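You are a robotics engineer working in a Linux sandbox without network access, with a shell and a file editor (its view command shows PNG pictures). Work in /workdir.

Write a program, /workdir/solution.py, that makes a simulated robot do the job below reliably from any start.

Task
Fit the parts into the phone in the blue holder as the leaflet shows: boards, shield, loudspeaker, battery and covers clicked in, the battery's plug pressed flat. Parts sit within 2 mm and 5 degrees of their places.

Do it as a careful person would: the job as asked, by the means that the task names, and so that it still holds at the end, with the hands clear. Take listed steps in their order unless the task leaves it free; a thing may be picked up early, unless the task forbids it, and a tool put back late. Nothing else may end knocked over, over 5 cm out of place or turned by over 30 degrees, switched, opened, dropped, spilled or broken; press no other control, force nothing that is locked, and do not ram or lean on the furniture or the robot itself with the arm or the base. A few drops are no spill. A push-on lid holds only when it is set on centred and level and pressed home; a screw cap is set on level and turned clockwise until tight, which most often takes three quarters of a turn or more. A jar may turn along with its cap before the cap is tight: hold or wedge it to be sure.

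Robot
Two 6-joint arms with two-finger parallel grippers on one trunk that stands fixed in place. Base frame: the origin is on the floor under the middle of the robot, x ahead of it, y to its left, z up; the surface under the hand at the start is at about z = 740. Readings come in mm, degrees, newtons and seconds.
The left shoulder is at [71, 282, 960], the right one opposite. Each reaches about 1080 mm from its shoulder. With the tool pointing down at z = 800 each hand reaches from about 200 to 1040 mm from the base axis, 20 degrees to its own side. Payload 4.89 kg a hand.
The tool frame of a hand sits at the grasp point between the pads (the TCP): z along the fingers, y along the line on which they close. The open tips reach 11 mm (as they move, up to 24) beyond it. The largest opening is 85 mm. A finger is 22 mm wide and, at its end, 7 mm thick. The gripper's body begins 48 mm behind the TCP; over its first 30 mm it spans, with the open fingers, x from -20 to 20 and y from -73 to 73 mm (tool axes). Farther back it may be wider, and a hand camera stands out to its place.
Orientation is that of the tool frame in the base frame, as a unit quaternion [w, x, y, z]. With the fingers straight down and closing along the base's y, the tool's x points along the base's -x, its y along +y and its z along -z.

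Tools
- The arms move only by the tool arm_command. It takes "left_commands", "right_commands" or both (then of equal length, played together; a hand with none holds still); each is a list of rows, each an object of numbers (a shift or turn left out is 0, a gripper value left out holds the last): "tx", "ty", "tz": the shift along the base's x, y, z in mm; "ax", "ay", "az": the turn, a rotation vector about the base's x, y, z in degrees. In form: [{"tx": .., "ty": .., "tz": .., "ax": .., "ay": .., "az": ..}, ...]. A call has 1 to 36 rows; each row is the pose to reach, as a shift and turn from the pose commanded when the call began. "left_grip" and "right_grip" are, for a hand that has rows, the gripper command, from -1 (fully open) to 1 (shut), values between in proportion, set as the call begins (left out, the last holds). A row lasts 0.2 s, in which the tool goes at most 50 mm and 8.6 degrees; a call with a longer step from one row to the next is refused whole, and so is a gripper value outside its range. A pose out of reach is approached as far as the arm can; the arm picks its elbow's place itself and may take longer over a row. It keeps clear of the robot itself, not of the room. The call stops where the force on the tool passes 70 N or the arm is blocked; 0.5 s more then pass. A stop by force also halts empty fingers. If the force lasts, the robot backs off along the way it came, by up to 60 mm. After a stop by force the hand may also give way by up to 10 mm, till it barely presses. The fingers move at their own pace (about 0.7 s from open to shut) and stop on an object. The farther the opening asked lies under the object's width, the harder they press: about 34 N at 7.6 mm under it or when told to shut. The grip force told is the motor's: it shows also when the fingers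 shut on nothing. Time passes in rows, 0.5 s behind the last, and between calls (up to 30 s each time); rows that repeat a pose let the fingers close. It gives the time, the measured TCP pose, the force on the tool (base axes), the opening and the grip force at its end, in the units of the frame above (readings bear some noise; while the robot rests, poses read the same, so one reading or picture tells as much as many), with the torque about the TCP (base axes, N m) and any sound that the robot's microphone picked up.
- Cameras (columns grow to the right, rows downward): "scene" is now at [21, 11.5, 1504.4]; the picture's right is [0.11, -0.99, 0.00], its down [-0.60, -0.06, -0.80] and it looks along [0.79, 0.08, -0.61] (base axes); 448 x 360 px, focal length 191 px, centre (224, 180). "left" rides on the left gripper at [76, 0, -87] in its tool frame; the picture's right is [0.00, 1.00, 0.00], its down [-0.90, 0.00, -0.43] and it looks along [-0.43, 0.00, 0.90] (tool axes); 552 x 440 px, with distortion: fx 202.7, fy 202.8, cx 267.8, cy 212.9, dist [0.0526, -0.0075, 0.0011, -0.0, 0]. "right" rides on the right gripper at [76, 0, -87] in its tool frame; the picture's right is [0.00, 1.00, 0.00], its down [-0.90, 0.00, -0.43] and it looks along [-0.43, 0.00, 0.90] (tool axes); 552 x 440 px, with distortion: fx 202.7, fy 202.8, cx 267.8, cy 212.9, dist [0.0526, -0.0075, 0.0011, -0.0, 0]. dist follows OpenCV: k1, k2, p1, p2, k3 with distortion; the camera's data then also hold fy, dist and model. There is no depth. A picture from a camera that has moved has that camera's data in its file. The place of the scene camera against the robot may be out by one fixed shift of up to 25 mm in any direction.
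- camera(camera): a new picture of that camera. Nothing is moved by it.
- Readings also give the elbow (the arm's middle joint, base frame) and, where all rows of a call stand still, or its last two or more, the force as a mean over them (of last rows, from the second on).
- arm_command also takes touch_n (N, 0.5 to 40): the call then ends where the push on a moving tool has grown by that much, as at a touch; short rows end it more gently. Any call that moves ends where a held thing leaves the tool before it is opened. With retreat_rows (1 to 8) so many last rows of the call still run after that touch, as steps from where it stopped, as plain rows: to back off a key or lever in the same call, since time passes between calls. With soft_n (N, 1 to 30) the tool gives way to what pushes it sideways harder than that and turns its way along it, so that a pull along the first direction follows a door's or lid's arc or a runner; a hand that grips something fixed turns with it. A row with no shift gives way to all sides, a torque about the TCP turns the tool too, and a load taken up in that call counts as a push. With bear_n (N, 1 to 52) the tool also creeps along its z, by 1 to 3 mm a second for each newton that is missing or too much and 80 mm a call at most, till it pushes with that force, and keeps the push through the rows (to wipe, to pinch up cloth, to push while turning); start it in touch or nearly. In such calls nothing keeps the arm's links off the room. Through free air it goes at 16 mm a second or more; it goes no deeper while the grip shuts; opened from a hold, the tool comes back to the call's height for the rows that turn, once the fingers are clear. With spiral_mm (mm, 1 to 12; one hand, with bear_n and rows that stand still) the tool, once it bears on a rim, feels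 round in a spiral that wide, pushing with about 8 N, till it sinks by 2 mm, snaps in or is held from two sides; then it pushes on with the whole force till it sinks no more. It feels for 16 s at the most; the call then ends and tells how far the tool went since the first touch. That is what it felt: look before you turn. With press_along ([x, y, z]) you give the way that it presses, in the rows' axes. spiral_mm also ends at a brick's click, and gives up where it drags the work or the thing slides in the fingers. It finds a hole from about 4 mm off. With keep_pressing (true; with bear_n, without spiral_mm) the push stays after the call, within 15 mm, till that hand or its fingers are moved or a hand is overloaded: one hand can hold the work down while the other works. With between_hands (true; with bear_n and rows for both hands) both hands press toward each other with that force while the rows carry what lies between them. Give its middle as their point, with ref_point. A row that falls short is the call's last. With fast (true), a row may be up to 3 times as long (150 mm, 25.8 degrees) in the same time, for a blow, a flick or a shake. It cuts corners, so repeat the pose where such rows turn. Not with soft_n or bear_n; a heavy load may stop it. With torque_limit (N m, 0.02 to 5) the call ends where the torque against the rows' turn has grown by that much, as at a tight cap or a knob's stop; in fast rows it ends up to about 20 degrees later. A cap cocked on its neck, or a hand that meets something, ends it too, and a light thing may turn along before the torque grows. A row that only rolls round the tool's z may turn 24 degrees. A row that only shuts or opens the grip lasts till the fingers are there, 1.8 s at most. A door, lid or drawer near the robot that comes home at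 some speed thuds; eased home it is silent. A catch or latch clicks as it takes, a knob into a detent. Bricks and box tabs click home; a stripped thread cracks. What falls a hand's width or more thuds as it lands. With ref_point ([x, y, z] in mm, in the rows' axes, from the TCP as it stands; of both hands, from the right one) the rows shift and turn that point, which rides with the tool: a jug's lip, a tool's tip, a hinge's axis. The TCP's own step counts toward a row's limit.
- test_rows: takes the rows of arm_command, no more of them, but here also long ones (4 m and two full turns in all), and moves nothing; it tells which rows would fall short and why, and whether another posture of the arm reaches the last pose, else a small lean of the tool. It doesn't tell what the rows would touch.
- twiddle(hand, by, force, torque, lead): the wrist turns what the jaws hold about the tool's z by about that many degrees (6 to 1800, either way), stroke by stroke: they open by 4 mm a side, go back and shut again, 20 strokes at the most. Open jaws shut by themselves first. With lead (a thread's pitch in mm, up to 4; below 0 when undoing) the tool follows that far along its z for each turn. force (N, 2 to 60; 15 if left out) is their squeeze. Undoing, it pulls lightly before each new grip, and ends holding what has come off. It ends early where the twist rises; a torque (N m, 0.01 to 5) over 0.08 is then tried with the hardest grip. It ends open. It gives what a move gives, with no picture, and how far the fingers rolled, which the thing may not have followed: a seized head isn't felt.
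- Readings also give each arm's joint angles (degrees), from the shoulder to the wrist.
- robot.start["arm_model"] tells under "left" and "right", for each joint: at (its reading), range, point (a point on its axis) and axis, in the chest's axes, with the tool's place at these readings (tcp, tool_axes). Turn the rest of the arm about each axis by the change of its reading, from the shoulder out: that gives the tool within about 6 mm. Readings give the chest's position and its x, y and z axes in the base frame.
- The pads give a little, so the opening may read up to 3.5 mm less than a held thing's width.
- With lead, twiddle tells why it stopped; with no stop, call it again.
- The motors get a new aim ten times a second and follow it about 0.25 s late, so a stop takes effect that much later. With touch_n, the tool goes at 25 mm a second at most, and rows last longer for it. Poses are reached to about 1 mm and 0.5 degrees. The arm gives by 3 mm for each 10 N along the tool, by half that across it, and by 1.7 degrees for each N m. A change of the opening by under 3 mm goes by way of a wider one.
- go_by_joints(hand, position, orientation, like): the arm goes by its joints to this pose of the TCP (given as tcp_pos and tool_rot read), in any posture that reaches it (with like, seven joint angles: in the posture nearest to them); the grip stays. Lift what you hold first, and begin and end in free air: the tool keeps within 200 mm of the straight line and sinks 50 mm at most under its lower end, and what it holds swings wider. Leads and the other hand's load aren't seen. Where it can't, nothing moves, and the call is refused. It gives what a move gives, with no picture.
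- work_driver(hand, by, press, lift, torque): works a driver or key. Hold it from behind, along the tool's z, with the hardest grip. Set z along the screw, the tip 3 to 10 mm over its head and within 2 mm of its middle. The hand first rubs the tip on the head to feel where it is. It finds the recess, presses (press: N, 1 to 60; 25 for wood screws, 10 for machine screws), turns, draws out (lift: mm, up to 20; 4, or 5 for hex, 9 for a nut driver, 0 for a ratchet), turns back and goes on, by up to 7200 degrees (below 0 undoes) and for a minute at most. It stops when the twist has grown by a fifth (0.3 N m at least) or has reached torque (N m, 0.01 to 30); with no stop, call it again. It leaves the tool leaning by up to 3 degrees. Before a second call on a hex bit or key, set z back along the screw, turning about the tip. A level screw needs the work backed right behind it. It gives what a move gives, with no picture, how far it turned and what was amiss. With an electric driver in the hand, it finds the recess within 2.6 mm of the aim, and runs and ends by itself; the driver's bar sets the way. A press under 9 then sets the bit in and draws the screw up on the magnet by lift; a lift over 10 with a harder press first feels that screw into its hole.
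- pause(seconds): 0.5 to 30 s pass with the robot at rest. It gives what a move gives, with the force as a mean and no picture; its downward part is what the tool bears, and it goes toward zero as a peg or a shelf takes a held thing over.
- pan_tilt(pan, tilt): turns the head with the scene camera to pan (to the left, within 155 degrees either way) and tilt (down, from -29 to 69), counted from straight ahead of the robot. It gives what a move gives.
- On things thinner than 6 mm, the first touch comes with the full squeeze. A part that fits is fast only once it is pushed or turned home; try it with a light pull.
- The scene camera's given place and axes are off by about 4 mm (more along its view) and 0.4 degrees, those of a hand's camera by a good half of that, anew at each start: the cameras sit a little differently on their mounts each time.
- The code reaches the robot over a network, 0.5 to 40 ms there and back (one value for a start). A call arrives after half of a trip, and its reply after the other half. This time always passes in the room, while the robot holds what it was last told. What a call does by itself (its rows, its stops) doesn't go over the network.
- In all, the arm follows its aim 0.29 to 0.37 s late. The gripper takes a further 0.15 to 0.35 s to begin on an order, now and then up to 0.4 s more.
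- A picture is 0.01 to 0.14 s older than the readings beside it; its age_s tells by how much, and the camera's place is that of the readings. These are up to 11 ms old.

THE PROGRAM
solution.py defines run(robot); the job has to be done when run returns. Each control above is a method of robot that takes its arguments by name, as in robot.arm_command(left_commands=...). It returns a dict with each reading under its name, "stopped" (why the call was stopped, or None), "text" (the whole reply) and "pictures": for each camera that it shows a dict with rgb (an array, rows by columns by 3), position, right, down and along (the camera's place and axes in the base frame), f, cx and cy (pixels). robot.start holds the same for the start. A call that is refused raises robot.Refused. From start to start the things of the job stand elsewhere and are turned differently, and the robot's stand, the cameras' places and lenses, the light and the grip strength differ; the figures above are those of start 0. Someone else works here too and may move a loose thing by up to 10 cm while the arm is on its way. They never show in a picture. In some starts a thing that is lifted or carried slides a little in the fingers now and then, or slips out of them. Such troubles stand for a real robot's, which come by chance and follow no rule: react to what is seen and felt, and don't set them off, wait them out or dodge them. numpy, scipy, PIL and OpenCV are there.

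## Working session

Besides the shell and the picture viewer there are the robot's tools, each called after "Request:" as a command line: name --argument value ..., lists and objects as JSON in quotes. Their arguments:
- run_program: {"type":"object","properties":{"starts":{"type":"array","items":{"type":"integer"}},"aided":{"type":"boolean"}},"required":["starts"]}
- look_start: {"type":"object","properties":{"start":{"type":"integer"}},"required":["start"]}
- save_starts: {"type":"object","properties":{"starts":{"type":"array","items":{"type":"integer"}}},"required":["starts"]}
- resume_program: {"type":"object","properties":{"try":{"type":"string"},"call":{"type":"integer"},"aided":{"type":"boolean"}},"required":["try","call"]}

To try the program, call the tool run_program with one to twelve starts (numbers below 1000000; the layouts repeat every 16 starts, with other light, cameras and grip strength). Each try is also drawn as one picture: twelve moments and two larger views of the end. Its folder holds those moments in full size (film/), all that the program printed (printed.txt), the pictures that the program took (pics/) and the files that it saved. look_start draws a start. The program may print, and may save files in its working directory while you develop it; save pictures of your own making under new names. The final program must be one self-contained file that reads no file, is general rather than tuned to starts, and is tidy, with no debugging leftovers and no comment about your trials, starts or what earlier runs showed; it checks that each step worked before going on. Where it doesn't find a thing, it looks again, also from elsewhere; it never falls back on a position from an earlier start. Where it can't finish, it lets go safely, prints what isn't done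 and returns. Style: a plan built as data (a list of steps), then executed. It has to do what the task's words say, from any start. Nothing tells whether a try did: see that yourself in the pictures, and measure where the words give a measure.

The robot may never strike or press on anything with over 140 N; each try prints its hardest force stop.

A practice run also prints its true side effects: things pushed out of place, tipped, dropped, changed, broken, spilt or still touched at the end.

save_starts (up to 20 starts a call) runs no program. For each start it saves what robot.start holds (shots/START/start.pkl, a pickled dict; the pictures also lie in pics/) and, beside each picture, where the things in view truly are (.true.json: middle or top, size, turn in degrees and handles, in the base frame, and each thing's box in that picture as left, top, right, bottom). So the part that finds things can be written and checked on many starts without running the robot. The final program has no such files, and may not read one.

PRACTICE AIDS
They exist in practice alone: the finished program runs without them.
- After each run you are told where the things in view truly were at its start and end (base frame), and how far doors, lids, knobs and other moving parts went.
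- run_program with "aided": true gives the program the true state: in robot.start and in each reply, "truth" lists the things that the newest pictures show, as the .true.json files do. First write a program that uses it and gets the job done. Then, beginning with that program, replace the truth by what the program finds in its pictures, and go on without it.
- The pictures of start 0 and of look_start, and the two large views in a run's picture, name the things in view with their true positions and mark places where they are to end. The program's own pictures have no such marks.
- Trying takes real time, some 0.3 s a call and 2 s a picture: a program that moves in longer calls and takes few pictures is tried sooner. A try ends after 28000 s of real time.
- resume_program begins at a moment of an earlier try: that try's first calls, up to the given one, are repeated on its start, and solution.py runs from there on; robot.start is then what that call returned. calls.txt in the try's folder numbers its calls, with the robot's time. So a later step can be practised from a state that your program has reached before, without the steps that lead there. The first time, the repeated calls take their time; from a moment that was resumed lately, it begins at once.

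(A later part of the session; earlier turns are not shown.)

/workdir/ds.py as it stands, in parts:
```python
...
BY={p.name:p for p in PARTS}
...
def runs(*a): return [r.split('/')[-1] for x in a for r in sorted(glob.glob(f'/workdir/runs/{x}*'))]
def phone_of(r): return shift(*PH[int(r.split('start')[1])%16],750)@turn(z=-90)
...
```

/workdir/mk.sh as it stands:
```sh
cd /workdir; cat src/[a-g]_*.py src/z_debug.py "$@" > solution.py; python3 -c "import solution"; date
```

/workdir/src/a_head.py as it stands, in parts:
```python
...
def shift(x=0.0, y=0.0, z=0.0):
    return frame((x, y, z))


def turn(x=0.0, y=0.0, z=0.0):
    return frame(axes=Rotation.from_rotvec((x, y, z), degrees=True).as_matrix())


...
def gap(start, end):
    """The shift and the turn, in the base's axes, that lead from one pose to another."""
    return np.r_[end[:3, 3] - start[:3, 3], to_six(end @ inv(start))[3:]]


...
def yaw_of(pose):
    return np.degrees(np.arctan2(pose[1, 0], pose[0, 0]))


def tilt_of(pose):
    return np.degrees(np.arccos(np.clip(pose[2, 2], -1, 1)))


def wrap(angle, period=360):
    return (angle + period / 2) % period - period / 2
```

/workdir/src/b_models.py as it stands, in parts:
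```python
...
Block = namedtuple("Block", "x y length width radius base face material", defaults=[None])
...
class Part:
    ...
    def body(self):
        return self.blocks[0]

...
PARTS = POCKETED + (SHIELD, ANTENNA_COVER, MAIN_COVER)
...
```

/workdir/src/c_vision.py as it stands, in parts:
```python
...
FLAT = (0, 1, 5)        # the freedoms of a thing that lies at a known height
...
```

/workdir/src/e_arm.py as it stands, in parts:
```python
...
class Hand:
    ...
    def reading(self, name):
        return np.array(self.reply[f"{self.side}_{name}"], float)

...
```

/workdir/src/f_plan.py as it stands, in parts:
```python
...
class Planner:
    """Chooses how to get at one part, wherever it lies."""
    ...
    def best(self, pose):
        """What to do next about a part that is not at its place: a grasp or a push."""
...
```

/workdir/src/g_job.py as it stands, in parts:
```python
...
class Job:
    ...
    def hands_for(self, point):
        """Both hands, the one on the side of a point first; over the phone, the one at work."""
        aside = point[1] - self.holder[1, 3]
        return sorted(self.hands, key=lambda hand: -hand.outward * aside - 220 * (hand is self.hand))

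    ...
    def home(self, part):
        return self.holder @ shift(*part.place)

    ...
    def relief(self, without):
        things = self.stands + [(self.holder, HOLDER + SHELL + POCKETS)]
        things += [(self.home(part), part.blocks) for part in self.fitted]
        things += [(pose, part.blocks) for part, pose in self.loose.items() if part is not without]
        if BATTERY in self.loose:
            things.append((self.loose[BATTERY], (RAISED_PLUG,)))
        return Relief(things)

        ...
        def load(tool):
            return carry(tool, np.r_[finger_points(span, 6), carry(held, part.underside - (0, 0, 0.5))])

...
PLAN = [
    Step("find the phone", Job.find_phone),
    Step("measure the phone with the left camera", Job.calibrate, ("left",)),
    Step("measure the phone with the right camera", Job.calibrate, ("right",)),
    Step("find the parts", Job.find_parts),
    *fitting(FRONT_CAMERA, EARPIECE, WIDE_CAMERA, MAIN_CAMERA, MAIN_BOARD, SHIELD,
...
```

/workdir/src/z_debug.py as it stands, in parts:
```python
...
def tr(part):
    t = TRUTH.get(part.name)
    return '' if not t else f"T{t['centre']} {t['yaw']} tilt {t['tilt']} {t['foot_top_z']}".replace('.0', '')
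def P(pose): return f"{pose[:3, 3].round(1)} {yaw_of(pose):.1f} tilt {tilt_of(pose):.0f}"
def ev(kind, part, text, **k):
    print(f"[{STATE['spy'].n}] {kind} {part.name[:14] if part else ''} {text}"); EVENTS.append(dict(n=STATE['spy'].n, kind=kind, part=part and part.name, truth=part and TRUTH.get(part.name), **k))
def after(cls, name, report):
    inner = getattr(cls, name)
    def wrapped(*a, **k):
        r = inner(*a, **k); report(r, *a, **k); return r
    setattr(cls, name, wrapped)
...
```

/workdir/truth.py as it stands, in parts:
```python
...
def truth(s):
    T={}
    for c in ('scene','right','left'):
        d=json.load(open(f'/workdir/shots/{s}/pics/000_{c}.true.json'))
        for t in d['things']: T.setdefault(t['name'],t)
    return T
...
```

```bash
cd /workdir && cat src/g_job.py
```

```text
# ---------------------------------------------------------------- the job

SURE, LIKELY = 0.22, 0.08       # likenesses
ATTEMPTS = 24
LOOKOUTS = ((760, 0), (850, -60), (650, 0), (760, 250), (760, -250))
STATIONS = ((-50, -30), (20, 70), (-70, 170), (-60, 290), (40, 210))    # ahead of and beside the phone
CALIBRATION = ((0, 0, 70), (-75, 0, 30), (-25, 22, 35), (25, 0, 30), (75, 0, 30))   # spin, lean, height


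def freedoms(part):
    return FLAT if part.period else (0, 1)


class Job:
    def __init__(self, robot):
        self.hands = [Hand(robot, "left"), Hand(robot, "right")]
        self.hand = None
        self.holder = None      # the pose of the holder and of the phone in it
        self.overview = {}      # each hand's newest views of the bench
        self.stands = []        # the parts boards and their posts
        self.loose = {}         # where each part that is still to be fitted was last seen
        self.fitted = []

    def use(self, hand):
        """Makes a hand the one at work, with the other one out of the way."""
        if hand is not self.hand:
            self.hand = None
            next(other for other in self.hands if other is not hand).park()
            hand.move(shift(660, 100 * hand.outward, BENCH_HEIGHT + 190) @ pointing(), step=45, rest=2)
            hand.trim(1)
            self.hand = hand
        return hand

    def hands_for(self, point):
        """Both hands, the one on the side of a point first; over the phone, the one at work."""
        aside = point[1] - self.holder[1, 3]
        return sorted(self.hands, key=lambda hand: -hand.outward * aside - 220 * (hand is self.hand))

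    def reach_over(self, site, opening, least_lean=0):
        """Takes a hand that gets to a site, and tells its pose there."""
        for hand in self.hands_for(site[:3, 3]):
            pose = hand.over(site, opening, least_lean)
            if pose is not None:
                self.use(hand)
                return pose
        raise Trouble("it is out of reach")

    def home(self, part):
        return self.holder @ shift(*part.place)

    def over_holder(self, pose):
        return outside(HOLDER[0], (inv(self.holder) @ pose)[:3, 3]) < 0

    def lies_true(self, part, pose, slack):
        """Whether a part lies well enough to be pressed. A pocket squares a part by itself."""
        seen = inv(self.home(part)) @ pose
        return (norm(seen[:2, 3]) < 1.4 * slack and tilt_of(seen) < 5 * slack
                and abs(yaw_of(seen)) < (8 if part in POCKETED else 3.6) * slack)

    def relief(self, without):
        things = self.stands + [(self.holder, HOLDER + SHELL + POCKETS)]
        things += [(self.home(part), part.blocks) for part in self.fitted]
        things += [(pose, part.blocks) for part, pose in self.loose.items() if part is not without]
        if BATTERY in self.loose:
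            things.append((self.loose[BATTERY], (RAISED_PLUG,)))
        return Relief(things)

    # ------------------------------------------------------------ looking

    def find_phone(self):
        hand = self.use(self.hands[0])
        for x, y in LOOKOUTS:
            view = hand.look_from(hand.towards(shift(x, y, BENCH_HEIGHT + 200), WIDEST, 15))
            for pose, length, width in patches([view], shift(x, y, BENCH_HEIGHT - BENCH), 350,
                                               lambda red, green, blue: (blue > 1.4 * red) & (blue > green)):
                if abs(length - HOLDER[0].length) < 25 and abs(width - HOLDER[0].width) < 25:
                    self.holder = fit([view], HOLDER, pose, scales=(4, 2))[0]
                    return
        raise Trouble("the blue holder is not in sight")

    def calibrate(self, side):
        """Measures the phone, and on it the mount, the sharpness and the colours of a hand's camera."""
        hand = self.use(next(hand for hand in self.hands if hand.side == side))
        middle = self.holder[:3, 3] + (0, 25 * hand.outward, 0)
        site = shift(*middle) @ turn(z=np.degrees(np.arctan2(*(middle - hand.root)[1::-1])) / 2)
        views = [hand.look_from(hand.towards(site @ shift(30, 0, height), WIDEST, lean, spin))
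                 for spin, lean, height in CALIBRATION]
        pose, _ = fit_mount(views, HOLDER, self.holder, FLAT, (4, 2))
        pose, _ = max((fit(views, EMPTY_PHONE, pose @ turn(z=yaw), scales=(2,)) for yaw in (0, 180)),
                      key=lambda found: found[1])
        pose, match = fit_mount(views, EMPTY_PHONE, pose, FLAT, (2, 1))
        if match < 0.8:
            raise Trouble("the holder does not show an empty phone")
        self.holder = moved(pose, gap(pose, self.holder) / 2) if self.overview else pose
        hand.mount, hand.blur = views[0].mount, views[0].blur
        ends = carry(pose, np.hstack([grid((14, 34), 2) + (x, 0, 4) for x in (-60, -48, 64)]))
        hand.cast = np.median(np.vstack([colours[seen] for colours, seen in
                                         (view.sample(ends) for view in views)]), 0) / GREY
        self.survey(hand)

    def survey(self, hand, ahead=0, aside=0):
        self.use(hand)
        sites = [shift(*self.holder[:3, 3]) @ shift(x + ahead, (y + aside) * hand.outward, 100) for x, y in STATIONS]
        self.overview[hand] = [hand.look_from(hand.towards(site, WIDEST)) for site in sites]

    def candidates(self, part, views, levels):
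        """The poses at which a part seems to lie, leaving out those of other parts."""
        others = [self.home(other) for other in self.fitted if other is not part]
        others += [pose for other, pose in self.loose.items() if other is not part]
        planes = [shift(*self.holder[:3, 3]) @ shift(-60, 0, level) for level in levels]
        return [pose for score, pose in spot(views, part, planes, (180, 380), 4, 1.2)
                if score > -0.1 and all(norm(gap(other, pose)[:2]) > 3 for other in others)]

    def find_parts(self):
        views = sum(self.overview.values(), [])
        boards = patches(views, shift(*self.holder[:3, 3]) @ shift(-60, 0, BOARD), (220, 400),
                         lambda red, green, blue: (blue > 0.85 * red) & (red > 0.87 * blue) & (green > 0.9 * GREY))
        self.stands = [(pose, (Block(0, 0, length, width, 0, 0, 0),)) for pose, length, width in boards
                       if 150 < width and length < 240]
        for part in PARTS:
            for pose in [pose for pose in self.candidates(part, views, (POST,)) if not self.over_holder(pose)][:1]:
                self.loose[part] = pose
                self.stands.append((pose, (Block(0, 0, 0.7 * part.body.length, 0.7 * part.body.width, 0, 0, 0),)))

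    def inspect(self, part, point, views):
        """Looks closely for a part near a point, each time from two more sides: its likeness and its pose."""
        opening, aside = min(WIDEST, part.body.length + 40), point[1] - self.holder[1, 3]
        site = shift(point[0] - 8, point[1], BENCH_HEIGHT + 40)
        above = self.reach_over(site, opening)
        inward = -np.sign(aside) if abs(aside) > 110 else self.hand.outward
        poses = [self.hand.towards(site @ shift(11, 70 * inward, 5), opening), above]
        if views:
            poses = [self.hand.towards(site @ shift(50, 0, 5), opening, 0, spin) for spin in (0, 80 * inward)]
        views += [self.hand.look_from(pose, opening) for pose in poses]

        relief = self.relief(part)
        ground = relief.under(point + grid(16, 2))
        heights = np.arange(ground.min(), max(ground.max(), self.holder[2, 3]) + 5, 2.4)
        score, pose = locate(views, part, point, heights)
        pose = pose @ turn(z=wrap(yaw_of(inv(self.holder) @ pose), part.period or 1) - yaw_of(inv(self.holder) @ pose))
        if tilt_of(pose) > 0.1:
            return score, pose
        drops = [relief.rise(carry(pose, part.underside)), relief.rise(carry(pose, (0, 0, part.body.base)))]
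        if norm(gap(pose, self.home(part))[:2]) < 2.5:
            drops.insert(0, gap(pose, self.home(part))[2] + AJAR * part.clicks)
        elif not self.over_holder(pose):
            drops.insert(0, self.holder[2, 3] + POST - pose[2, 3])
        for drop in drops:
            if -1.3 < drop < 2:
                return score, fit(views, part.blocks, up(pose, drop), freedoms(part), (1,))[0]
        return score, pose

    def guesses(self, part):
        """Points at which to look for a part, each with its credit: where it was last, then all over."""
        if part in self.loose:
            yield self.loose.pop(part)[:3, 3], 0.15
        first, second = sorted(self.hands, key=lambda hand: hand is not self.hand)
        for hand, ahead, aside in ((first, 0, 0), (first, -50, -40), (second, 0, 0)):
            self.survey(hand, ahead, aside)
            for pose in self.candidates(part, self.overview[hand], (BENCH, BOARD, 0, DECK)):
                if any(hand.over(shift(*pose[:3, 3]), WIDEST) is not None for hand in self.hands):
                    yield pose[:3, 3], 0

    def find(self, part, doubts):
        """Tells where a part lies. Doubts are poses at which the fingers did not find it."""
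        best = (LIKELY, None)
        for point, credit in self.guesses(part):
            views = []
            for _ in range(2):
                score, pose = self.inspect(part, point, views)
                score += credit - 0.05 * sum(norm(gap(pose, doubt)[:2]) < 3 for doubt in doubts)
                best = max(best, (score, pose), key=lambda found: found[0])
                if score > SURE:
                    return pose
                if score < 0:
                    break
        if best[1] is None:
            raise Trouble("it is not in sight")
        return best[1]

    # ------------------------------------------------------------ handling

    def pick(self, part, pose, grasp):
        """Takes a part up. Returns its pose in the tool's axes."""
        hand, span, target = self.use(grasp.hand), grasp.grip.span, grasp.tool
        opening = min(WIDEST, span + ROOM)
        snug = opening - span < 3
        for _ in range(5):
            hand.hover(target, opening, (1, 0.3 if snug else 0.7, 1))
            touched = hand.touch(up(target, -3 * grasp.grounded))
            if not touched or gap(target, hand.pose)[2] < 1.3:
                break
            if not snug:
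                raise Trouble("the fingers meet something on the way down")
            seen = fit([hand.look_from(up(target, 8), opening)], part.blocks, pose, FLAT, (1,))[0]
            pose, target = seen, seen @ inv(pose) @ target
        else:
            raise Trouble("the fingers do not get down beside it")
        if touched:
            hand.move(up(hand.aim, -1))
        elif not snug and not grasp.grounded:
            hand.settle(target, (1.2, 1.2, 0.4), hop=(0.7, 0.7, 2))
        if not snug:
            hand.set_opening(span + 2, rest=2)
        hand.set_opening(span - np.interp(span, (10, 20, 50, 84), (2.5, 4, 5, 8)))
        if not hand.holding or abs(hand.opening - span) > 1:
            hand.set_opening(opening)
            raise Trouble("the fingers did not close on it")
        held = frame((inv(hand.pose) @ pose)[:3, 3] * (1, 0, 1), inv(grasp.grip.tool)[:3, :3])
        hand.move(up(hand.aim, max(10, self.holder[2, 3] + 14 - pose[2, 3])), step=6, rest=2)
        return self.in_hand(part, held)

    def in_hand(self, part, held):
        """Looks where a part sits along the pads, which centre and square it."""
        view = self.hand.look()
        expected = view.tool @ held
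        seen, match = fit([view], part.blocks, expected, (0, 1), (1,))
        if not self.hand.holding:
            raise Trouble("it is not in the fingers")
        if match < 0.5 or norm(gap(expected, seen)) > 1.6:
            return held
        return frame((inv(view.tool) @ seen)[:3, 3] * (1, 0, 1), held[:3, :3])

    def put(self, part, held, grasp):
        """Carries a part low over the clearest ground, and lets it go just over its goal."""
        hand, span = self.hand, grasp.grip.span
        del self.loose[part]
        relief = self.relief(part)

        def load(tool):
            return carry(tool, np.r_[finger_points(span, 6), carry(held, part.underside - (0, 0, 0.5))])

        def release_pose(goal):
            return up(goal @ inv(held), relief.rise(load(goal @ inv(held))) + 0.7)

        start, end = (hand.aim @ held)[:3, 3], grasp.goal[:3, 3]
        corners = [end] + list(self.holder[:3, 3] + grid((40, 200), 20).reshape(-1, 3) - (120, 0, 0))
        corner, highest = relief.way(start, end, corners, part)
        release = release_pose(grasp.goal)
        hand.move(*(up(tool, highest + 5 - load(tool)[:, 2].min())
                    for tool in (hand.aim, shift(*corner - end) @ release, release)), step=25, rest=3)
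        if not hand.holding:
            raise Trouble("it left the fingers")
        self.loose[part] = grasp.goal

        view = hand.look()
        sunk, match = fit([view], part.blocks, view.tool @ held, (2,), (1,))
        if match > 0.5 and gap(view.tool @ held, sunk)[2] < -1:
            held = inv(view.tool) @ sunk
        seen, match = fit([view], HOLDER, self.holder, scales=(1,))
        drift = gap(grasp.goal, seen @ inv(self.holder) @ grasp.goal)
        release = release_pose(moved(grasp.goal, drift / 2) if match > 0.8 and norm(drift) < 1.5 else grasp.goal)
        hand.move(release, step=3, rest=1)
        hand.settle(release, (0.3, 0.3, 0.6))
        hand.set_opening(min(WIDEST, span + 4))
        hand.move(up(hand.aim, 8), step=4)

    def push(self, part, pose, push):
        """Slides a part along with the shut fingertips."""
        hand = self.use(push.hand)
        hand.hover(push.tool, 0, (0.5, 0.5, 0.6))
        hand.touch(up(push.tool, -1 * push.grounded))
        height, way = gap(push.tool, hand.aim)[2], gap(push.tool, push.end)[:3]
        if height > 1.3:
            raise Trouble("the fingers do not get down behind it")
        start = hand.aim
        hand.touch(up(push.end, height), force=4)
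        self.loose[part] = shift(*gap(start, hand.aim)[:3] - 3 * way / norm(way)) @ pose
        back = shift(*-1.5 * way / norm(way)) @ hand.aim
        hand.move(back, back, up(back, 9), step=3)

    def press(self, part):
        """Presses a part that lies at its place down with the shut fingertips. Tells if it is home."""
        middle = self.home(part) @ shift(3 * (part is CHARGING_BOARD), 0, part.top)
        seated = self.reach_over(middle @ turn(z=90), 0, 20)
        hand = self.hand
        hand.hover(seated, 0, (0.8, 0.6, 2))
        if not hand.touch(up(seated, -3)):
            raise Trouble("there is nothing to press")
        for push in (3, 5):
            hand.move(up(hand.aim, -push), step=1, rest=2)
            height = gap(seated, hand.pose)[2]
            if self.clicked() or not part.clicks:
                break
        hand.move(up(seated, 10), step=3)
        return self.clicked() if part.clicks else -0.9 < height < 0.7

    def clicked(self):
        return any("snap" in hand.sounds for hand in self.hands)

    def let_go(self):
        """Sets down whatever the hand at work holds, and lifts the fingers away."""
        hand = self.hand
        if hand is None:
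            return
        if hand.holding:
            hand.touch(up(hand.aim, -40))
            hand.set_opening(min(WIDEST, hand.opening + 6))
        hand.move(up(hand.aim, 10), step=4)

    # ------------------------------------------------------------ the steps

    def fit_part(self, part):
        """Looks where a part lies and does what that calls for, till the part is home."""
        tried, doubts, pressed = [], [], False
        for hand in self.hands:
            hand.sounds = ""
        for _ in range(ATTEMPTS):
            pose = self.loose[part] = self.find(part, doubts)
            try:
                pressed = not pressed and self.lies_true(part, pose, min(1.3, 0.95 + 0.05 * len(tried)))
                if pressed and self.press(part):
                    del self.loose[part]
                    self.fitted.append(part)
                    return
                if not pressed:
                    self.bring_home(part, pose, tried)
            except Trouble as trouble:
                print(f"The {part.name}: {trouble}. Looking again.")
                doubts.append(pose)
                self.let_go()
        raise Trouble("it does not go into its place")

    def bring_home(self, part, pose, tried):
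        spare = self.holder @ shift(0, -130, BENCH - part.body.base)
        move = Planner(part, self.hands_for(pose[:3, 3]), self.relief(part), self.home(part), spare, tried).best(pose)
        tried.append(move.tool)
        if isinstance(move, Push):
            self.push(part, pose, move)
        else:
            self.put(part, self.pick(part, pose, move), move)

    def press_plug(self):
        """Follows the plug's arc down with the shut fingertips, then feels that it lies flat."""
        def site(angle):
            return self.holder @ shift(-31, 7.5, 7.5) @ turn(y=angle) @ shift(-12) @ turn(y=-angle) @ turn(z=90)

        flat = self.reach_over(site(0), 0, 20)
        arc = [site(angle) @ inv(site(0)) @ flat for angle in range(70, -1, -10)]
        for push in (5, 8, 12):
            self.hand.travel(up(arc[0], 8), 0, rest=4)
            self.hand.move(*arc, up(flat, -push), step=1.5, rest=3)
            height = gap(flat, self.hand.pose)[2]
            self.hand.move(up(flat, 14), step=3)
            if height < 0.2:
                return
        raise Trouble("it does not go flat")

    def clear_hands(self):
        if self.hand is not None:
            self.hand.park()
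        self.hand = None


Step = namedtuple("Step", "words action arguments", defaults=[()])


def fitting(*parts):
    return [Step(f"fit the {part.name}", Job.fit_part, (part,)) for part in parts]


PLAN = [
    Step("find the phone", Job.find_phone),
    Step("measure the phone with the left camera", Job.calibrate, ("left",)),
    Step("measure the phone with the right camera", Job.calibrate, ("right",)),
    Step("find the parts", Job.find_parts),
    *fitting(FRONT_CAMERA, EARPIECE, WIDE_CAMERA, MAIN_CAMERA, MAIN_BOARD, SHIELD,
             MOTOR, CHARGING_BOARD, LOUDSPEAKER, ANTENNA_COVER, BATTERY),
    Step("press the battery's plug flat", Job.press_plug),
    *fitting(MAIN_COVER),
]


def run(robot):
    job = Job(robot)
    for number, step in enumerate(PLAN):
        try:
            step.action(job, *step.arguments)
        except (Trouble, robot.Refused) as trouble:
            print(f"Could not {step.words}: {trouble}.")
            print("Not done: " + "; ".join(left.words for left in PLAN[number:]) + ".")
            break
    else:
        print("All parts are fitted and the plug is flat.")
    try:
        job.let_go()
        job.clear_hands()
    except (Trouble, robot.Refused) as trouble:
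        print(f"Could not take the hand away: {trouble}.")
```

```bash
cd /workdir && cat src/z_debug.py; cat vw.py; cat ds.py
```

```text
import pickle, time, traceback
np.set_printoptions(precision=2, suppress=True, linewidth=200)
cv2.setNumThreads(1)
LOG = []; TRUTH = {}; CALLS = []; EVENTS = []; STATE = {}
class Spy:
    def __init__(s, r):
        s.r = r; s.start = r.start; s.Refused = r.Refused; s.n = 0; s.note(r.start); STATE['spy'] = s
    def note(s, rep):
        for t in rep.get('truth') or []: TRUTH[t['name']] = t
    def __getattr__(s, name):
        def call(**k):
            rep = getattr(s.r, name)(**k); s.n += 1; s.note(rep)
            ex = [l.split('; the commanded')[0] for l in rep['text'].split('\n') if not l.startswith(('clock', 'left_', 'right_', 'chest', 'head', 'left joints', 'right joints', 'truth', 'taken')) and 'changed by as much' not in l and 'stops so far' not in l]
            if ex: print('   #', s.n, ex)
            CALLS.append((s.n, name, k, {a: b for a, b in rep.items() if a not in ('pictures', 'truth', 'text')}))
            return rep
        return call
_look = Hand.look
def look(s):
    v = _look(s)
    LOG.append(dict(n=s.robot.n, side=s.side, png=cv2.imencode('.png', v.rgb.astype(np.uint8))[1], lens=v.lens, dist=v.distortion, tool=v.tool, opening=s.opening, mount=v.mount, blur=v.blur, cast=v.cast,
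                    by=[f.name for f in traceback.extract_stack()[:-1] if f.name not in ('look_from', 'wrapped', '<listcomp>')][-3:], truth=dict(TRUTH), notes={}))
    v.notes = LOG[-1]['notes']
    return v
Hand.look = look
def tr(part):
    t = TRUTH.get(part.name)
    return '' if not t else f"T{t['centre']} {t['yaw']} tilt {t['tilt']} {t['foot_top_z']}".replace('.0', '')
def P(pose): return f"{pose[:3, 3].round(1)} {yaw_of(pose):.1f} tilt {tilt_of(pose):.0f}"
def ev(kind, part, text, **k):
    print(f"[{STATE['spy'].n}] {kind} {part.name[:14] if part else ''} {text}"); EVENTS.append(dict(n=STATE['spy'].n, kind=kind, part=part and part.name, truth=part and TRUTH.get(part.name), **k))
def after(cls, name, report):
    inner = getattr(cls, name)
    def wrapped(*a, **k):
        r = inner(*a, **k); report(r, *a, **k); return r
    setattr(cls, name, wrapped)
after(Job, 'calibrate', lambda r, j, side: ev('CALIB', None, f"{side} {P(j.phone)} blur {j.hand.blur:.2f} cast {j.hand.cast}", phone=j.phone))
after(Job, 'find_parts', lambda r, j: ev('PARTS', None, f"{len(j.loose)} boards {[(P(p), round(b[0].length), round(b[0].width)) for p, b in j.stands if b[0].length > 100]} wrong {[p.name for p, q in j.loose.items() if p.name in TRUTH and norm(q[:2, 3] - TRUTH[p.name]['centre'][:2]) > 4]}"))
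after(Job, 'inspect', lambda r, j, part, point: ev('SEE', part, f"{r[0]:.2f} " + (f"off {j.offset(part, r[1])} tilt {tilt_of(r[1]):.0f}" if norm(j.offset(part, r[1])[:2]) < 9 else P(r[1])) + f" {tr(part)}" + (f" PHONE {gap(j.holder, j.phone)}" if j.phone is not j.holder else ''), score=r[0], pose=r[1], off=j.offset(part, r[1])))
after(Job, 'in_hand', lambda r, j, part, held: ev('HELD', part, f"{gap(held, r[0])[:3]} w {j.hand.opening} F {j.hand.reading('gripper_force')} {tr(part)}", pose=r[1].tool @ r[0], d=gap(held, r[0])[:3]))
after(Job, 'press', lambda r, j, part, off: ev('PRESS', part, f"{r} {j.hand.sounds}", ok=r))
after(Job, 'press_plug', lambda r, j: ev('PLUG', None, ''))
_best = best_grasp
def best_grasp(hands, part, pose, home, spare, relief):
    g = _best(hands, part, pose, home, spare, relief)
    t = None if g is None else pose @ g.grip.tool
    ev('GRASP', part, 'none' if g is None else f"{g.hand.side} lean {np.degrees(np.arcsin(-t[2, 0])):.0f} head {wrap(yaw_of(t) + 180):.0f} span {g.grip.span} rise {g.rise:.1f} cost {g.grip.cost:.1f} {'home' if norm(gap(home, g.goal)[:3]) < 1 else 'spare ' + P(g.goal)}")
    return g
PLAN = [Step(s.words, getattr(Job, s.action.__name__), s.arguments) for s in PLAN]
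_run = run
def run(robot):
    t = time.time()
    try: _run(Spy(robot))
    except Exception: print(traceback.format_exc())
    pickle.dump(LOG, open('log.pkl', 'wb')); pickle.dump(CALLS, open('calls.pkl', 'wb')); pickle.dump(EVENTS, open('events.pkl', 'wb'))
    print('real', round(time.time() - t), 'cpu', round(time.process_time()))
    print('\n' * 4000)
import pickle,sys,cv2,numpy as np
import solution as S
def load(run): return pickle.load(open(f'/workdir/runs/{run}/log.pkl','rb'))
def view(l):
    rgb=cv2.imdecode(l['png'],1); fx,fy,cx,cy=l['lens']
    return S.View(dict(rgb=rgb,f=fx,fy=fy,cx=cx,cy=cy,dist=l['dist']),l['tool'],l['opening'],l['mount'],l['blur'],l.get('cast',1.0))
def crop(v,at=None,half=(50,40),k=4,shapes=(),text=''):
    p=v.pixels(S.carry(S.inv(v.camera),at if at is not None else S.carry(v.tool,(0,0,28))))
    x0,y0=int(p[0])-half[0],int(p[1])-half[1]
    M=np.array([[k,0,-k*x0+(k-1)/2],[0,k,-k*y0+(k-1)/2]],float)
    im=cv2.warpAffine(v.rgb.astype(np.uint8),M,(2*half[0]*k,2*half[1]*k),flags=cv2.INTER_CUBIC)[...,::-1].copy()
    for blocks,pose,col in shapes:
        for b in blocks:
            q=v.pixels(S.carry(S.inv(v.camera)@pose,np.insert(S.outline(b),2,max(b.face,b.base),1)))
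            cv2.polylines(im,[((q@M[:,:2].T+M[:,2])*16).astype(np.int32)],True,col,1,cv2.LINE_AA,4)
    cv2.putText(im,text,(3,14),0,.5,(0,255,255),1)
    return im
def sheet(ims,cols,name):
    while len(ims)%cols: ims.append(np.zeros_like(ims[0]))
    cv2.imwrite(name,np.vstack([np.hstack(ims[i:i+cols]) for i in range(0,len(ims),cols)]))
if __name__=='__main__':
    L=load(sys.argv[1]); ns=[]
    for a in sys.argv[2].split(','):
        a=a.split('-'); ns+=[l for l in L if int(a[0])<=l['n']<=int(a[-1])]
    k=int(sys.argv[3]) if len(sys.argv)>3 else 4
    if k==1: sheet([cv2.putText(view(l).rgb.astype(np.uint8)[...,::-1].copy(),str(l['n']),(3,14),0,.5,(0,255,255),1) for l in ns],min(3,len(ns)),'/workdir/pics/v.png')
    else: sheet([crop(view(l),half=(200//k,160//k),k=k,text=f"{l['n']} {l['by'][-1]}") for l in ns],min(4,len(ns)),'/workdir/pics/v.png')
from vw import *
from solution import *
import glob
PH=[(815,-50),(865,50),(765,-50),(915,-100),(865,-50),(965,-50),(915,-100),(815,-50),(815,-150),(915,0),(865,-100),(765,-100),(765,50),(765,0),(865,50),(815,0)]
BY={p.name:p for p in PARTS}
GREY=64
def runs(*a): return [r.split('/')[-1] for x in a for r in sorted(glob.glob(f'/workdir/runs/{x}*'))]
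def phone_of(r): return shift(*PH[int(r.split('start')[1])%16],750)@turn(z=-90)
def g(hx,hy,pitch,z):
    x,y=np.meshgrid(np.arange(-hx,hx+1e-6,pitch),np.arange(hy,-hy-1e-6,-pitch)); return np.dstack([x,y,np.full_like(x,z)])
def casts(r,L):
    out={}
    for side in ('left','right'):
        cs=[]
        for l in L:
            if l['by'][-1]=='calibrate' and l['side']==side:
                c,ok=view(l).sample(carry(phone_of(r),g(75,34,2,4))); ok[:,20:64]=False; cs.append(np.median(c[ok],0))
        cs=np.array(cs); out[side]=np.median(cs,0)/GREY
    return out
def bview(l,cast):
    v=view(l); v.cast=cast[l['side']]; return v
```

```bash
cd /workdir && python3 - <<'E'
s=open('src/z_debug.py').read()
a=s.index("after(Job, 'calibrate'"); b=s.index("PLAN = [Step")
new='''def OFF(j, part, pose):
    s = inv(j.home(part)) @ pose
    return np.r_[s[:3, 3], yaw_of(s), tilt_of(s)]
after(Job, 'calibrate', lambda r, j, side: ev('CALIB', None, f"{side} {P(j.holder)} blur {j.hand.blur:.2f} cast {j.hand.cast}", phone=j.holder))
after(Job, 'find_parts', lambda r, j: ev('PARTS', None, f"{len(j.loose)} boards {[(P(p), round(b[0].length), round(b[0].width)) for p, b in j.stands if b[0].length > 100]} wrong {[p.name for p, q in j.loose.items() if p.name in TRUTH and norm(q[:2, 3] - TRUTH[p.name]['centre'][:2]) > 4]}", stands=[(p, [tuple(x) for x in b]) for p, b in j.stands], loose={p.name: q for p, q in j.loose.items()}))
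after(Job, 'inspect', lambda r, j, part, point, views: ev('SEE', part, f"{r[0]:.2f} v{len(views)} " + (f"off {OFF(j, part, r[1]).round(1)}" if norm(OFF(j, part, r[1])[:2]) < 9 else P(r[1])) + f" {tr(part)}", score=r[0], pose=r[1], off=OFF(j, part, r[1]), point=point, views=len(views)))
after(Job, 'in_hand', lambda r, j, part, held: ev('HELD', part, f"{gap(held, r)[:3]} w {j.hand.opening} F {j.hand.reading('gripper_force')} {tr(part)}", pose=j.hand.pose @ r, d=gap(held, r)[:3]))
after(Job, 'press', lambda r, j, part: ev('PRESS', part, f"{r} {j.hand.sounds}", ok=r))
after(Job, 'press_plug', lambda r, j: ev('PLUG', None, ''))
def said(r, p, pose):
    t = r.tool
    text = f"{r.hand.side} lean {np.degrees(np.arcsin(-t[2, 0])):.0f} head {wrap(yaw_of(t) + 180):.0f} cost {r.cost:.1f} grounded {r.grounded}"
    if isinstance(r, Push): ev('PUSH', p.part, text + f" way {gap(r.tool, r.end)[:3]}")
    else: ev('GRASP', p.part, text + f" span {r.grip.span} {'home' if norm(gap(p.home, r.goal)[:3]) < 1 else 'spare ' + P(r.goal)}")
after(Planner, 'best', said)
_fit = fit
def fit(views, blocks, pose, free=FLAT, scales=(2, 1)):
    r = _fit(views, blocks, pose, free, scales)
    if free == (2,):
        part = next(p for p in PARTS if p.blocks is blocks)
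        ev('SUNK', part, f"{gap(pose, r[0])[2]:.2f} match {r[1]:.2f}", d=gap(pose, r[0])[2], match=r[1], pose=pose)
    return r
'''
open('src/z_debug.py','w').write(s[:a]+new+s[b:])
E
sh mk.sh; cat d16.py; cat x_common.py | head -50; ls runs | tail -30
```

```text
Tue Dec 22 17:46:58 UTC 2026
from ds import *
import time
ims=[]
class R: 
    start=pickle.load(open('shots/0/start.pkl','rb')); n=0
S.STATE['spy']=R
for r in runs('016'):
    L=load(r); cast=casts(r,L); ph=phone_of(r)
    for l in L[:2]:
        v=view(l); print(r,[(P(fit([v],HOLDER,p,scales=(4,2))[0]),round(a),round(b)) for p,a,b in patches([v],shift(760,0,750),350,lambda red,green,blue:(blue>1.4*red)&(blue>green))],ph[:2,3])
    sv=[l for l in L if l['notes'].get('kind')=='survey' and l['notes']['tag']=='start']; S.TRUTH.update(sv[-1]['truth'])
    j=Job(R); j.holder=j.phone=ph; j.overview={0:[bview(l,cast) for l in sv]}; t0=time.time(); j.find_parts(); t1=time.time()
    rel=j.relief(None); im=cv2.cvtColor(((rel.heights-738)*9).clip(0,255).astype(np.uint8),8); o=[]
    for st in PLAN[4:]:
        if not st.arguments: continue
        p=st.arguments[0]; pose=j.loose[p]
        g=S._best(j.hands_for(pose[:3,3]),p,pose,j.home(p),ph@shift(0,-130,-10),j.relief(p)); t=pose@g.grip.tool
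        del j.loose[p]; rel=j.relief(p); a,b=pose[:3,3],g.goal[:3,3]
        c,h=rel.way(a,b,[b]+list(ph[:3,3]+grid((40,200),20).reshape(-1,3)-(120,0,0)),p); j.fitted.append(p)
        o.append(f"{g.hand.side[0]}{np.degrees(np.arcsin(-t[2,0])):.0f}/{g.rise:.0f}/{h-740:.0f}"+('' if norm(b-j.home(p)[:3,3])<1 else 'SPARE'))
        cv2.polylines(im,[rel.cells(np.array([a,c,b]))],False,tuple(int(x) for x in np.array(COLOURS[p.body.material][::-1])*2.5),1,cv2.LINE_AA)
    print('   ',*o,round(t1-t0),round(time.time()-t1))
    x,y=rel.cells(ph[:3,3]); ims.append(np.ascontiguousarray(im[y-370:y+370,x-200:x+110].transpose(1,0,2)[::-1,::-1]))
sheet(ims,2,'pics/v.png')

rng = np.random.default_rng()
def calib_poses(hand, phone):
    centre = carry(phone, (-25 * hand.outward, 0, 42))
    heading = np.degrees(np.arctan2(*(centre - hand.root)[1::-1])) * 0.5
    poses = []
    for spin, extra, up in ((0, 0, 40), (-75, 0, 0), (-25, 22, 5), (25, 0, 0), (75, 0, 0)):
        for back in range(0, 200, 5):
            lean = extra + min(back, 40) * 0.3
            pose = shift(*centre) @ turn(z=heading) @ shift(30 - back, 0, up) @ pointing(lean) @ turn(z=spin)
            if hand.reaches(pose): break
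        poses.append(pose)
    return poses

def calibrate(hand, phone):
    views = []
    for pose in calib_poses(hand, phone):
        hand.move(pose, rest=3, opening=85); views.append(hand.look())
    phone, m = fit_mount(views, HOLDER + BAY_MARKS, phone, FLAT, (4, 2))
    phone, m = fit_mount(views, EMPTY_PHONE, phone, FLAT, (1,))
    hand.mount, hand.blur, hand.phone = views[0].mount, views[0].blur, phone
    print('calib', hand.side, to_six(phone), m, to_six(inv(MOUNT) @ views[0].mount), views[0].blur, 'call', hand.robot.n)
    return phone

def up(pose, z): return moved(pose, np.array([0, 0, z, 0, 0, 0.]))
def park(hand): hand.move(up(hand.aim, 90), shift(600, 380 * hand.outward, 980) @ pointing())

def settle(hand, target, tol=(0.3, 0.3, 0.6), tries=15):
    bias = np.zeros(6)
    for i in range(tries):
        miss = gap(hand.pose, target)
        if np.all(np.abs(miss[:3]) <= np.add(tol, 0.02 * i)): break
        bias[:3] += 0.15 * miss[:3]
        aim = moved(target, bias)
        hand.play([moved(aim, np.array([1.5, 1.5, 2, 0, 0, 0])), aim, aim])
    return i, miss[:3]

def truth_pose(part):
    t = TRUTH[part.name]
    return shift(t['centre'][0], t['centre'][1], 752 if t['foot_top_z'][0] > 749 else t['foot_top_z'][0] - part.body.base) @ turn(z=t['yaw'])

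def tr(part):
    t = TRUTH[part.name]; p = TRUTH['empty phone frame']['centre']
    return f"truth dx {-(t['centre'][1]-p[1]) - part.place[0]:.2f} dy {t['centre'][0]-p[0] - part.place[1]:.2f} yaw {t['yaw']+90} tilt {t['tilt']} z {t['foot_top_z']}"

GRIP = {'front camera': .3, 'earpiece': .3, 'wide camera': 1, 'main camera': 1.2, 'vibration motor': .5, 'loudspeaker box': 1.5, 'yellow-edged phone battery': 1,
        'main board': -0.4, 'charging board': -0.4, 'copper shield can': -1.5, 'main board cover': -2, 'white antenna cover': -2}
def grip_of(part, lean):
    g = GRIP[part.name]; h = part.body.face - g; t = np.tan(np.radians(lean))
    y = -min(PAD, h * (1 / max(t, 1e-6) - t) / 3)
013_start12
013_start13
013_start15
013_start2
014_start12
014_start13
014_start15
014_start3
014_start4
014_start5
015_start13
015_start15
015_start28
015_start29
015_start3
015_start31
016_start0
016_start10
016_start11
016_start21
016_start6
016_start7
016_start8
016_start9
017_start32
017_start33
017_start34
017_start35
017_start37
017_start40
```

```bash
cd /workdir && ls shots/0 shots/0/pics; python3 -c "
import json
for t in json.load(open('shots/0/pics/000_scene.true.json')) if isinstance(json.load(open('shots/0/pics/000_scene.true.json')),list) else json.load(open('shots/0/pics/000_scene.true.json')).items(): print(t)
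" | cut -c1-260 | head -30; cat truth.py | head -20
```

```text
shots/0:
pics
start.pkl

shots/0/pics:
000_left.json
000_left.png
000_left.true.json
000_right.json
000_right.png
000_right.true.json
000_scene.json
000_scene.png
000_scene.true.json
('time_s', 0.0)
('things', [{'name': 'main camera', 'centre': [699.0, 189.0, 755.0], 'size': [14.0, 14.0, 5.0], 'yaw': -93.0, 'tilt': 0, 'foot_top_z': [752.0, 757.0]}, {'name': 'wide camera', 'centre': [768.0, 240.0, 755.0], 'size': [11.0, 11.0, 5.0], 'yaw': -107.0, 'tilt': 0
import json,glob
def truth(s):
    T={}
    for c in ('scene','right','left'):
        d=json.load(open(f'/workdir/shots/{s}/pics/000_{c}.true.json'))
        for t in d['things']: T.setdefault(t['name'],t)
    return T
if __name__=='__main__':
    import pickle
    for s in range(16):
        d=pickle.load(open(f'shots/{s}/start.pkl','rb'))
        print('---',s,d['left_tcp_pos'],d['right_tcp_pos'],d['chest position'],d['head pan, tilt'])
        for n,t in truth(s).items(): print('  ',n,t['centre'],t['size'],t['yaw'],t['foot_top_z'])
```

```bash
cd /workdir && export OMP_NUM_THREADS=1 OPENBLAS_NUM_THREADS=1 && python3 -c "
from truth import truth
for n,t in truth(5).items(): print(n,t['centre'],t['size'],t['yaw'],t['foot_top_z'])
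" && cat > d22.py <<'E'
from ds import *
from truth import truth
import time,io,contextlib
def job_for(s):
    class R: start=pickle.load(open(f'shots/{s}/start.pkl','rb')); n=0
    S.STATE['spy']=R
    j=Job(R); j.holder=phone_of(f'start{s}'); T=truth(s)
    for n,t in T.items():
        if 'board' in n and t['size'][0]>150: j.stands.append((shift(*t['centre'][:2],745)@turn(z=t['yaw']),(Block(0,0,*t['size'][:2],0,0,0),)))
    for p in PARTS:
        t=T[p.name]; pose=shift(*t['centre'][:2],752)@turn(z=t['yaw'])
        j.loose[p]=pose; j.stands.append((pose,(Block(0,0,.7*p.body.length,.7*p.body.width,0,0,0),)))
    return j
if __name__=='__main__':
  for s in range(16):
    j=job_for(s); o=[]; t0=time.time()
    for st in PLAN[4:]:
        if not st.arguments: continue
        p=st.arguments[0]; pose=j.loose[p]
        pose = pose @ turn(z=wrap(yaw_of(inv(j.holder) @ pose), p.period or 1) - yaw_of(inv(j.holder) @ pose))
        with contextlib.redirect_stdout(io.StringIO()):
            g=Planner(p,j.hands_for(pose[:3,3]),j.relief(p),j.home(p),j.holder@shift(0,-130,-10),[]).best(pose)
        j.hand=g.hand; del j.loose[p]; j.fitted.append(p)
        o.append('PUSH' if isinstance(g,Push) else f"{g.hand.side[0]}{np.degrees(np.arcsin(-g.tool[2,0])):.0f}/{g.grip.span:.0f}/{g.cost:.1f}{'g' if g.grounded else ''}"+('' if norm(g.goal[:3,3]-j.home(p)[:3,3])<1 else 'SPARE'))
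    print(s,*o,round(time.time()-t0,1))
E
python3 d22.py
```

```text
main camera [798.0, 200.0, 755.0] [14.0, 14.0, 5.0] -84.0 [752.0, 757.0]
wide camera [858.0, 262.0, 755.0] [11.0, 11.0, 5.0] -98.0 [752.0, 757.0]
earpiece [798.0, 262.0, 754.0] [7.0, 15.0, 4.0] -95.0 [752.0, 756.0]
main board [858.0, 204.0, 754.0] [32.0, 47.0, 3.0] -87.0 [752.0, 755.0]
copper shield can [858.0, 142.0, 752.0] [20.0, 25.0, 2.0] -94.0 [751.0, 753.0]
charging board [975.0, -271.0, 754.0] [22.0, 26.0, 4.0] -64.0 [752.0, 756.0]
loudspeaker box [955.0, -220.0, 754.0] [22.0, 22.0, 5.0] -75.0 [752.0, 757.0]
yellow-edged phone battery [875.0, -291.0, 754.0] [84.0, 58.0, 4.0] -67.0 [752.0, 756.0]
main board cover [930.0, 229.0, 752.0] [44.0, 51.0, 3.0] -93.0 [750.0, 753.0]
white antenna cover [996.0, -326.0, 752.0] [24.0, 43.0, 3.0] -65.0 [750.0, 753.0]
knurled ring nut [820.0, 365.0, 747.0] [36.0, 36.0, 15.0] -90.0 [740.0, 755.0]
steel heater tube [895.0, 355.0, 789.0] [27.0, 27.0, 86.0] -90.0 [746.0, 832.0]Traceback (most recent call last):
  File "/workdir/d22.py", line 16, in <module>
    j=job_for(s); o=[]; t0=time.time()
  File "/workdir/d22.py", line 11, in job_for
    t=T[p.name]; pose=shift(*t['centre'][:2],752)@turn(z=t['yaw'])
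      ~^^^^^^^^
KeyError: 'white antenna cover'
```

```bash
cd /workdir && export OMP_NUM_THREADS=1 OPENBLAS_NUM_THREADS=1 && cat > lay.py <<'E'
from ds import *
from truth import truth
import os,re
out={}
for s in range(16):
    T={}
    for k in (s,s+16,s+32,s+48,s+64,s+80):
        if os.path.exists(f'shots/{k}'):
            for n,t in truth(k).items(): T.setdefault(n,t)
    out[s]=T
for r in runs('01'):
    s=int(r.split('start')[1])%16
    if all(p.name in out[s] for p in PARTS): continue
    try: L=load(r)
    except Exception: continue
    for l in L:
        for n,t in l['truth'].items(): out[s].setdefault(n,t)
for s in out: print(s,[p.name for p in PARTS if p.name not in out[s]],[n for n in out[s] if n not in BY])
pickle.dump(out,open('lay.pkl','wb'))
E
python3 lay.py
```

```text
0 [] ['steel heater tube', 'knurled ring nut', 'new heater', 'heater stand', 'burnt heater', 'small parts board']
1 [] ['steel heater tube', 'battery parts board', 'knurled ring nut', 'small parts board', 'new heater', 'heater stand', 'empty phone frame', 'purple cloth', 'phone leaflet', 'battery ribbon plug', 'burnt heater']
2 [] ['steel heater tube', 'new heater', 'knurled ring nut', 'small parts board', 'burnt heater', 'heater stand']
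3 [] ['knurled ring nut', 'steel heater tube', 'small parts board', 'new heater', 'heater stand', 'empty phone frame', 'battery parts board', 'phone leaflet', 'battery ribbon plug', 'burnt heater', 'hot air gun leaflet', 'red scrap tray', 'purple cloth']
4 [] ['empty phone frame', 'battery parts board', 'knurled ring nut', 'steel heater tube']
5 [] ['knurled ring nut', 'steel heater tube', 'small parts board', 'new heater', 'heater stand', 'burnt heater', 'battery parts board', 'empty phone frame']
6 [] ['steel heater tube', 'knurled ring nut', 'new heater', 'heater stand', 'burnt heater', 'battery parts board', 'empty phone frame', 'small parts board', 'phone leaflet', 'battery ribbon plug', 'purple cloth', 'hot air gun leaflet']
7 [] ['steel heater tube', 'knurled ring nut', 'small parts board', 'battery parts board', 'new heater', 'battery ribbon plug']
8 [] ['steel heater tube', 'knurled ring nut', 'battery ribbon plug', 'new heater', 'burnt heater', 'heater stand']
9 [] ['knurled ring nut', 'steel heater tube', 'small parts board', 'new heater', 'heater stand', 'battery parts board', 'empty phone frame', 'phone leaflet', 'purple cloth', 'battery ribbon plug', 'burnt heater']
10 [] ['steel heater tube', 'knurled ring nut', 'battery parts board', 'new heater', 'small parts board', 'empty phone frame', 'phone leaflet', 'battery ribbon plug', 'burnt heater', 'heater stand', 'purple cloth']
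11 [] ['battery parts board', 'empty phone frame', 'steel heater tube', 'knurled ring nut']
12 [] ['steel heater tube', 'knurled ring nut', 'new heater', 'small parts board', 'heater stand', 'battery parts board']
13 [] ['steel heater tube', 'knurled ring nut', 'new heater', 'burnt heater', 'battery ribbon plug', 'battery parts board']
14 [] ['knurled ring nut', 'battery parts board', 'steel heater tube', 'new heater', 'small parts board']
15 [] ['knurled ring nut', 'steel heater tube', 'new heater', 'small parts board', 'heater stand', 'battery parts board', 'empty phone frame', 'burnt heater', 'phone leaflet', 'battery ribbon plug', 'purple cloth']
```

```bash
cd /workdir && export OMP_NUM_THREADS=1 OPENBLAS_NUM_THREADS=1 && python3 - <<'E'
s=open('d22.py').read()
s=s.replace("T=truth(s)","T=pickle.load(open('lay.pkl','rb'))[s%16]").replace("shots/{s}/","shots/{s%32}/")
open('d22.py','w').write(s)
E
python3 d22.py
```

```text
0 l0/8/0.0 l0/7/0.0 l0/11/0.0 l0/14/0.0 l0/32/0.0 l0/20/0.0 l12/10/0.6 r0/22/0.0 r0/22/0.1 r0/24/0.0 r0/84/0.8 l0/44/0.0 0.6
1 l0/8/0.0 l0/7/0.0 l0/11/0.0 l0/14/0.0 l0/32/0.0 l0/20/0.0 l8/10/0.4 r0/22/0.0 r0/22/0.0 r2/24/0.1 r2/84/1.7 l0/44/0.0 0.3
2 l0/8/0.1 l0/7/0.1 l0/11/0.0 l0/14/0.2 l0/32/0.1 l0/20/0.1 l0/10/0.0 r0/22/0.0 r0/22/0.0 r0/24/0.0 r0/84/0.8 l0/44/0.1 0.3
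3 l22/8/1.2 l18/7/1.0 l14/11/0.7 l12/14/0.6 l22/32/1.2 l22/20/1.2 r18/10/1.9 r2/22/0.1 r4/22/0.2 r2/24/0.1 r0/84/0.8 l22/44/1.2 0.5
4 l4/8/0.2 l0/7/0.0 l0/11/0.0 l0/14/0.0 l2/32/0.1 l2/20/0.1 l22/10/1.2 r0/22/0.0 r0/22/0.0 r0/24/0.0 r0/84/0.8 l2/44/0.1 0.4
5 l30/8/1.6 l24/7/1.3 l20/11/1.1 l16/14/0.8 l28/32/1.5 l28/20/1.5 r36/10/3.1 r14/22/0.8 r8/22/0.4 r16/24/0.9 r14/84/2.4 l28/44/1.5 0.5
6 l22/8/1.2 l18/7/1.0 l14/11/0.8 l12/14/0.6 l22/32/1.2 l22/20/1.2 r18/10/2.1 r4/22/0.2 r4/22/0.2 r6/24/0.3 r0/84/0.8 l22/44/1.2 0.4
7 l0/8/0.1 l0/7/0.0 l0/11/0.0 l0/14/0.1 l0/32/0.0 l0/20/0.0 l12/10/0.6 r0/22/0.0 r0/22/0.0 r0/24/0.0 r0/84/0.8 l0/44/0.0 0.3
8 l6/8/0.3 l0/7/0.0 l0/11/0.0 l0/14/0.0 l4/32/0.2 l4/20/0.2 r0/10/1.0 r0/22/0.0 r0/22/0.0 r0/24/0.0 r0/84/0.8 l4/44/0.2 0.4
9 l10/8/0.5 l6/7/0.3 l0/11/0.0 l0/14/0.0 l10/32/0.5 l10/20/0.5 l26/10/1.4 r8/22/0.5 r0/22/0.0 r8/24/0.5 r8/84/2.0 l8/44/0.4 0.4
10 l10/8/0.5 l4/7/0.2 l2/11/0.1 l0/14/0.0 l10/32/0.5 l10/20/0.5 l30/10/1.6 r0/22/0.0 r0/22/0.0 r0/24/0.0 r0/84/0.8 l10/44/0.5 0.4
11 l0/8/0.0 l0/7/0.0 l0/11/0.0 l0/14/0.0 l0/32/0.0 l0/20/0.0 l8/10/0.4 r0/22/0.1 r0/22/0.0 r0/24/0.1 r0/84/0.9 l0/44/0.0 0.3
12 l0/8/0.0 l0/7/0.1 l0/11/0.1 l0/14/0.0 l0/32/0.0 l0/20/0.1 l0/10/-0.0 r0/22/0.1 r0/22/0.0 r0/24/0.1 r0/84/0.9 l0/44/0.1 0.3
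13 l0/8/0.0 l0/7/0.1 l0/11/0.1 l0/14/0.0 l0/32/0.0 l0/20/0.1 l0/10/0.0 r0/22/0.0 r0/22/0.0 r0/24/0.0 r0/84/0.8 l0/44/0.1 0.3
14 l0/8/0.0 l0/7/0.0 l0/11/0.0 l0/14/0.0 l0/32/0.0 l0/20/0.0 l8/10/0.4 r0/22/0.0 r0/22/0.0 r2/24/0.1 r2/84/1.7 l0/44/0.0 0.3
15 l0/8/0.0 l0/7/0.0 l0/11/0.0 l0/14/0.0 l0/32/0.0 l0/20/0.0 l4/10/0.2 r0/22/0.0 r0/22/0.0 r0/24/0.0 r0/84/0.8 l0/44/0.0 0.3
```

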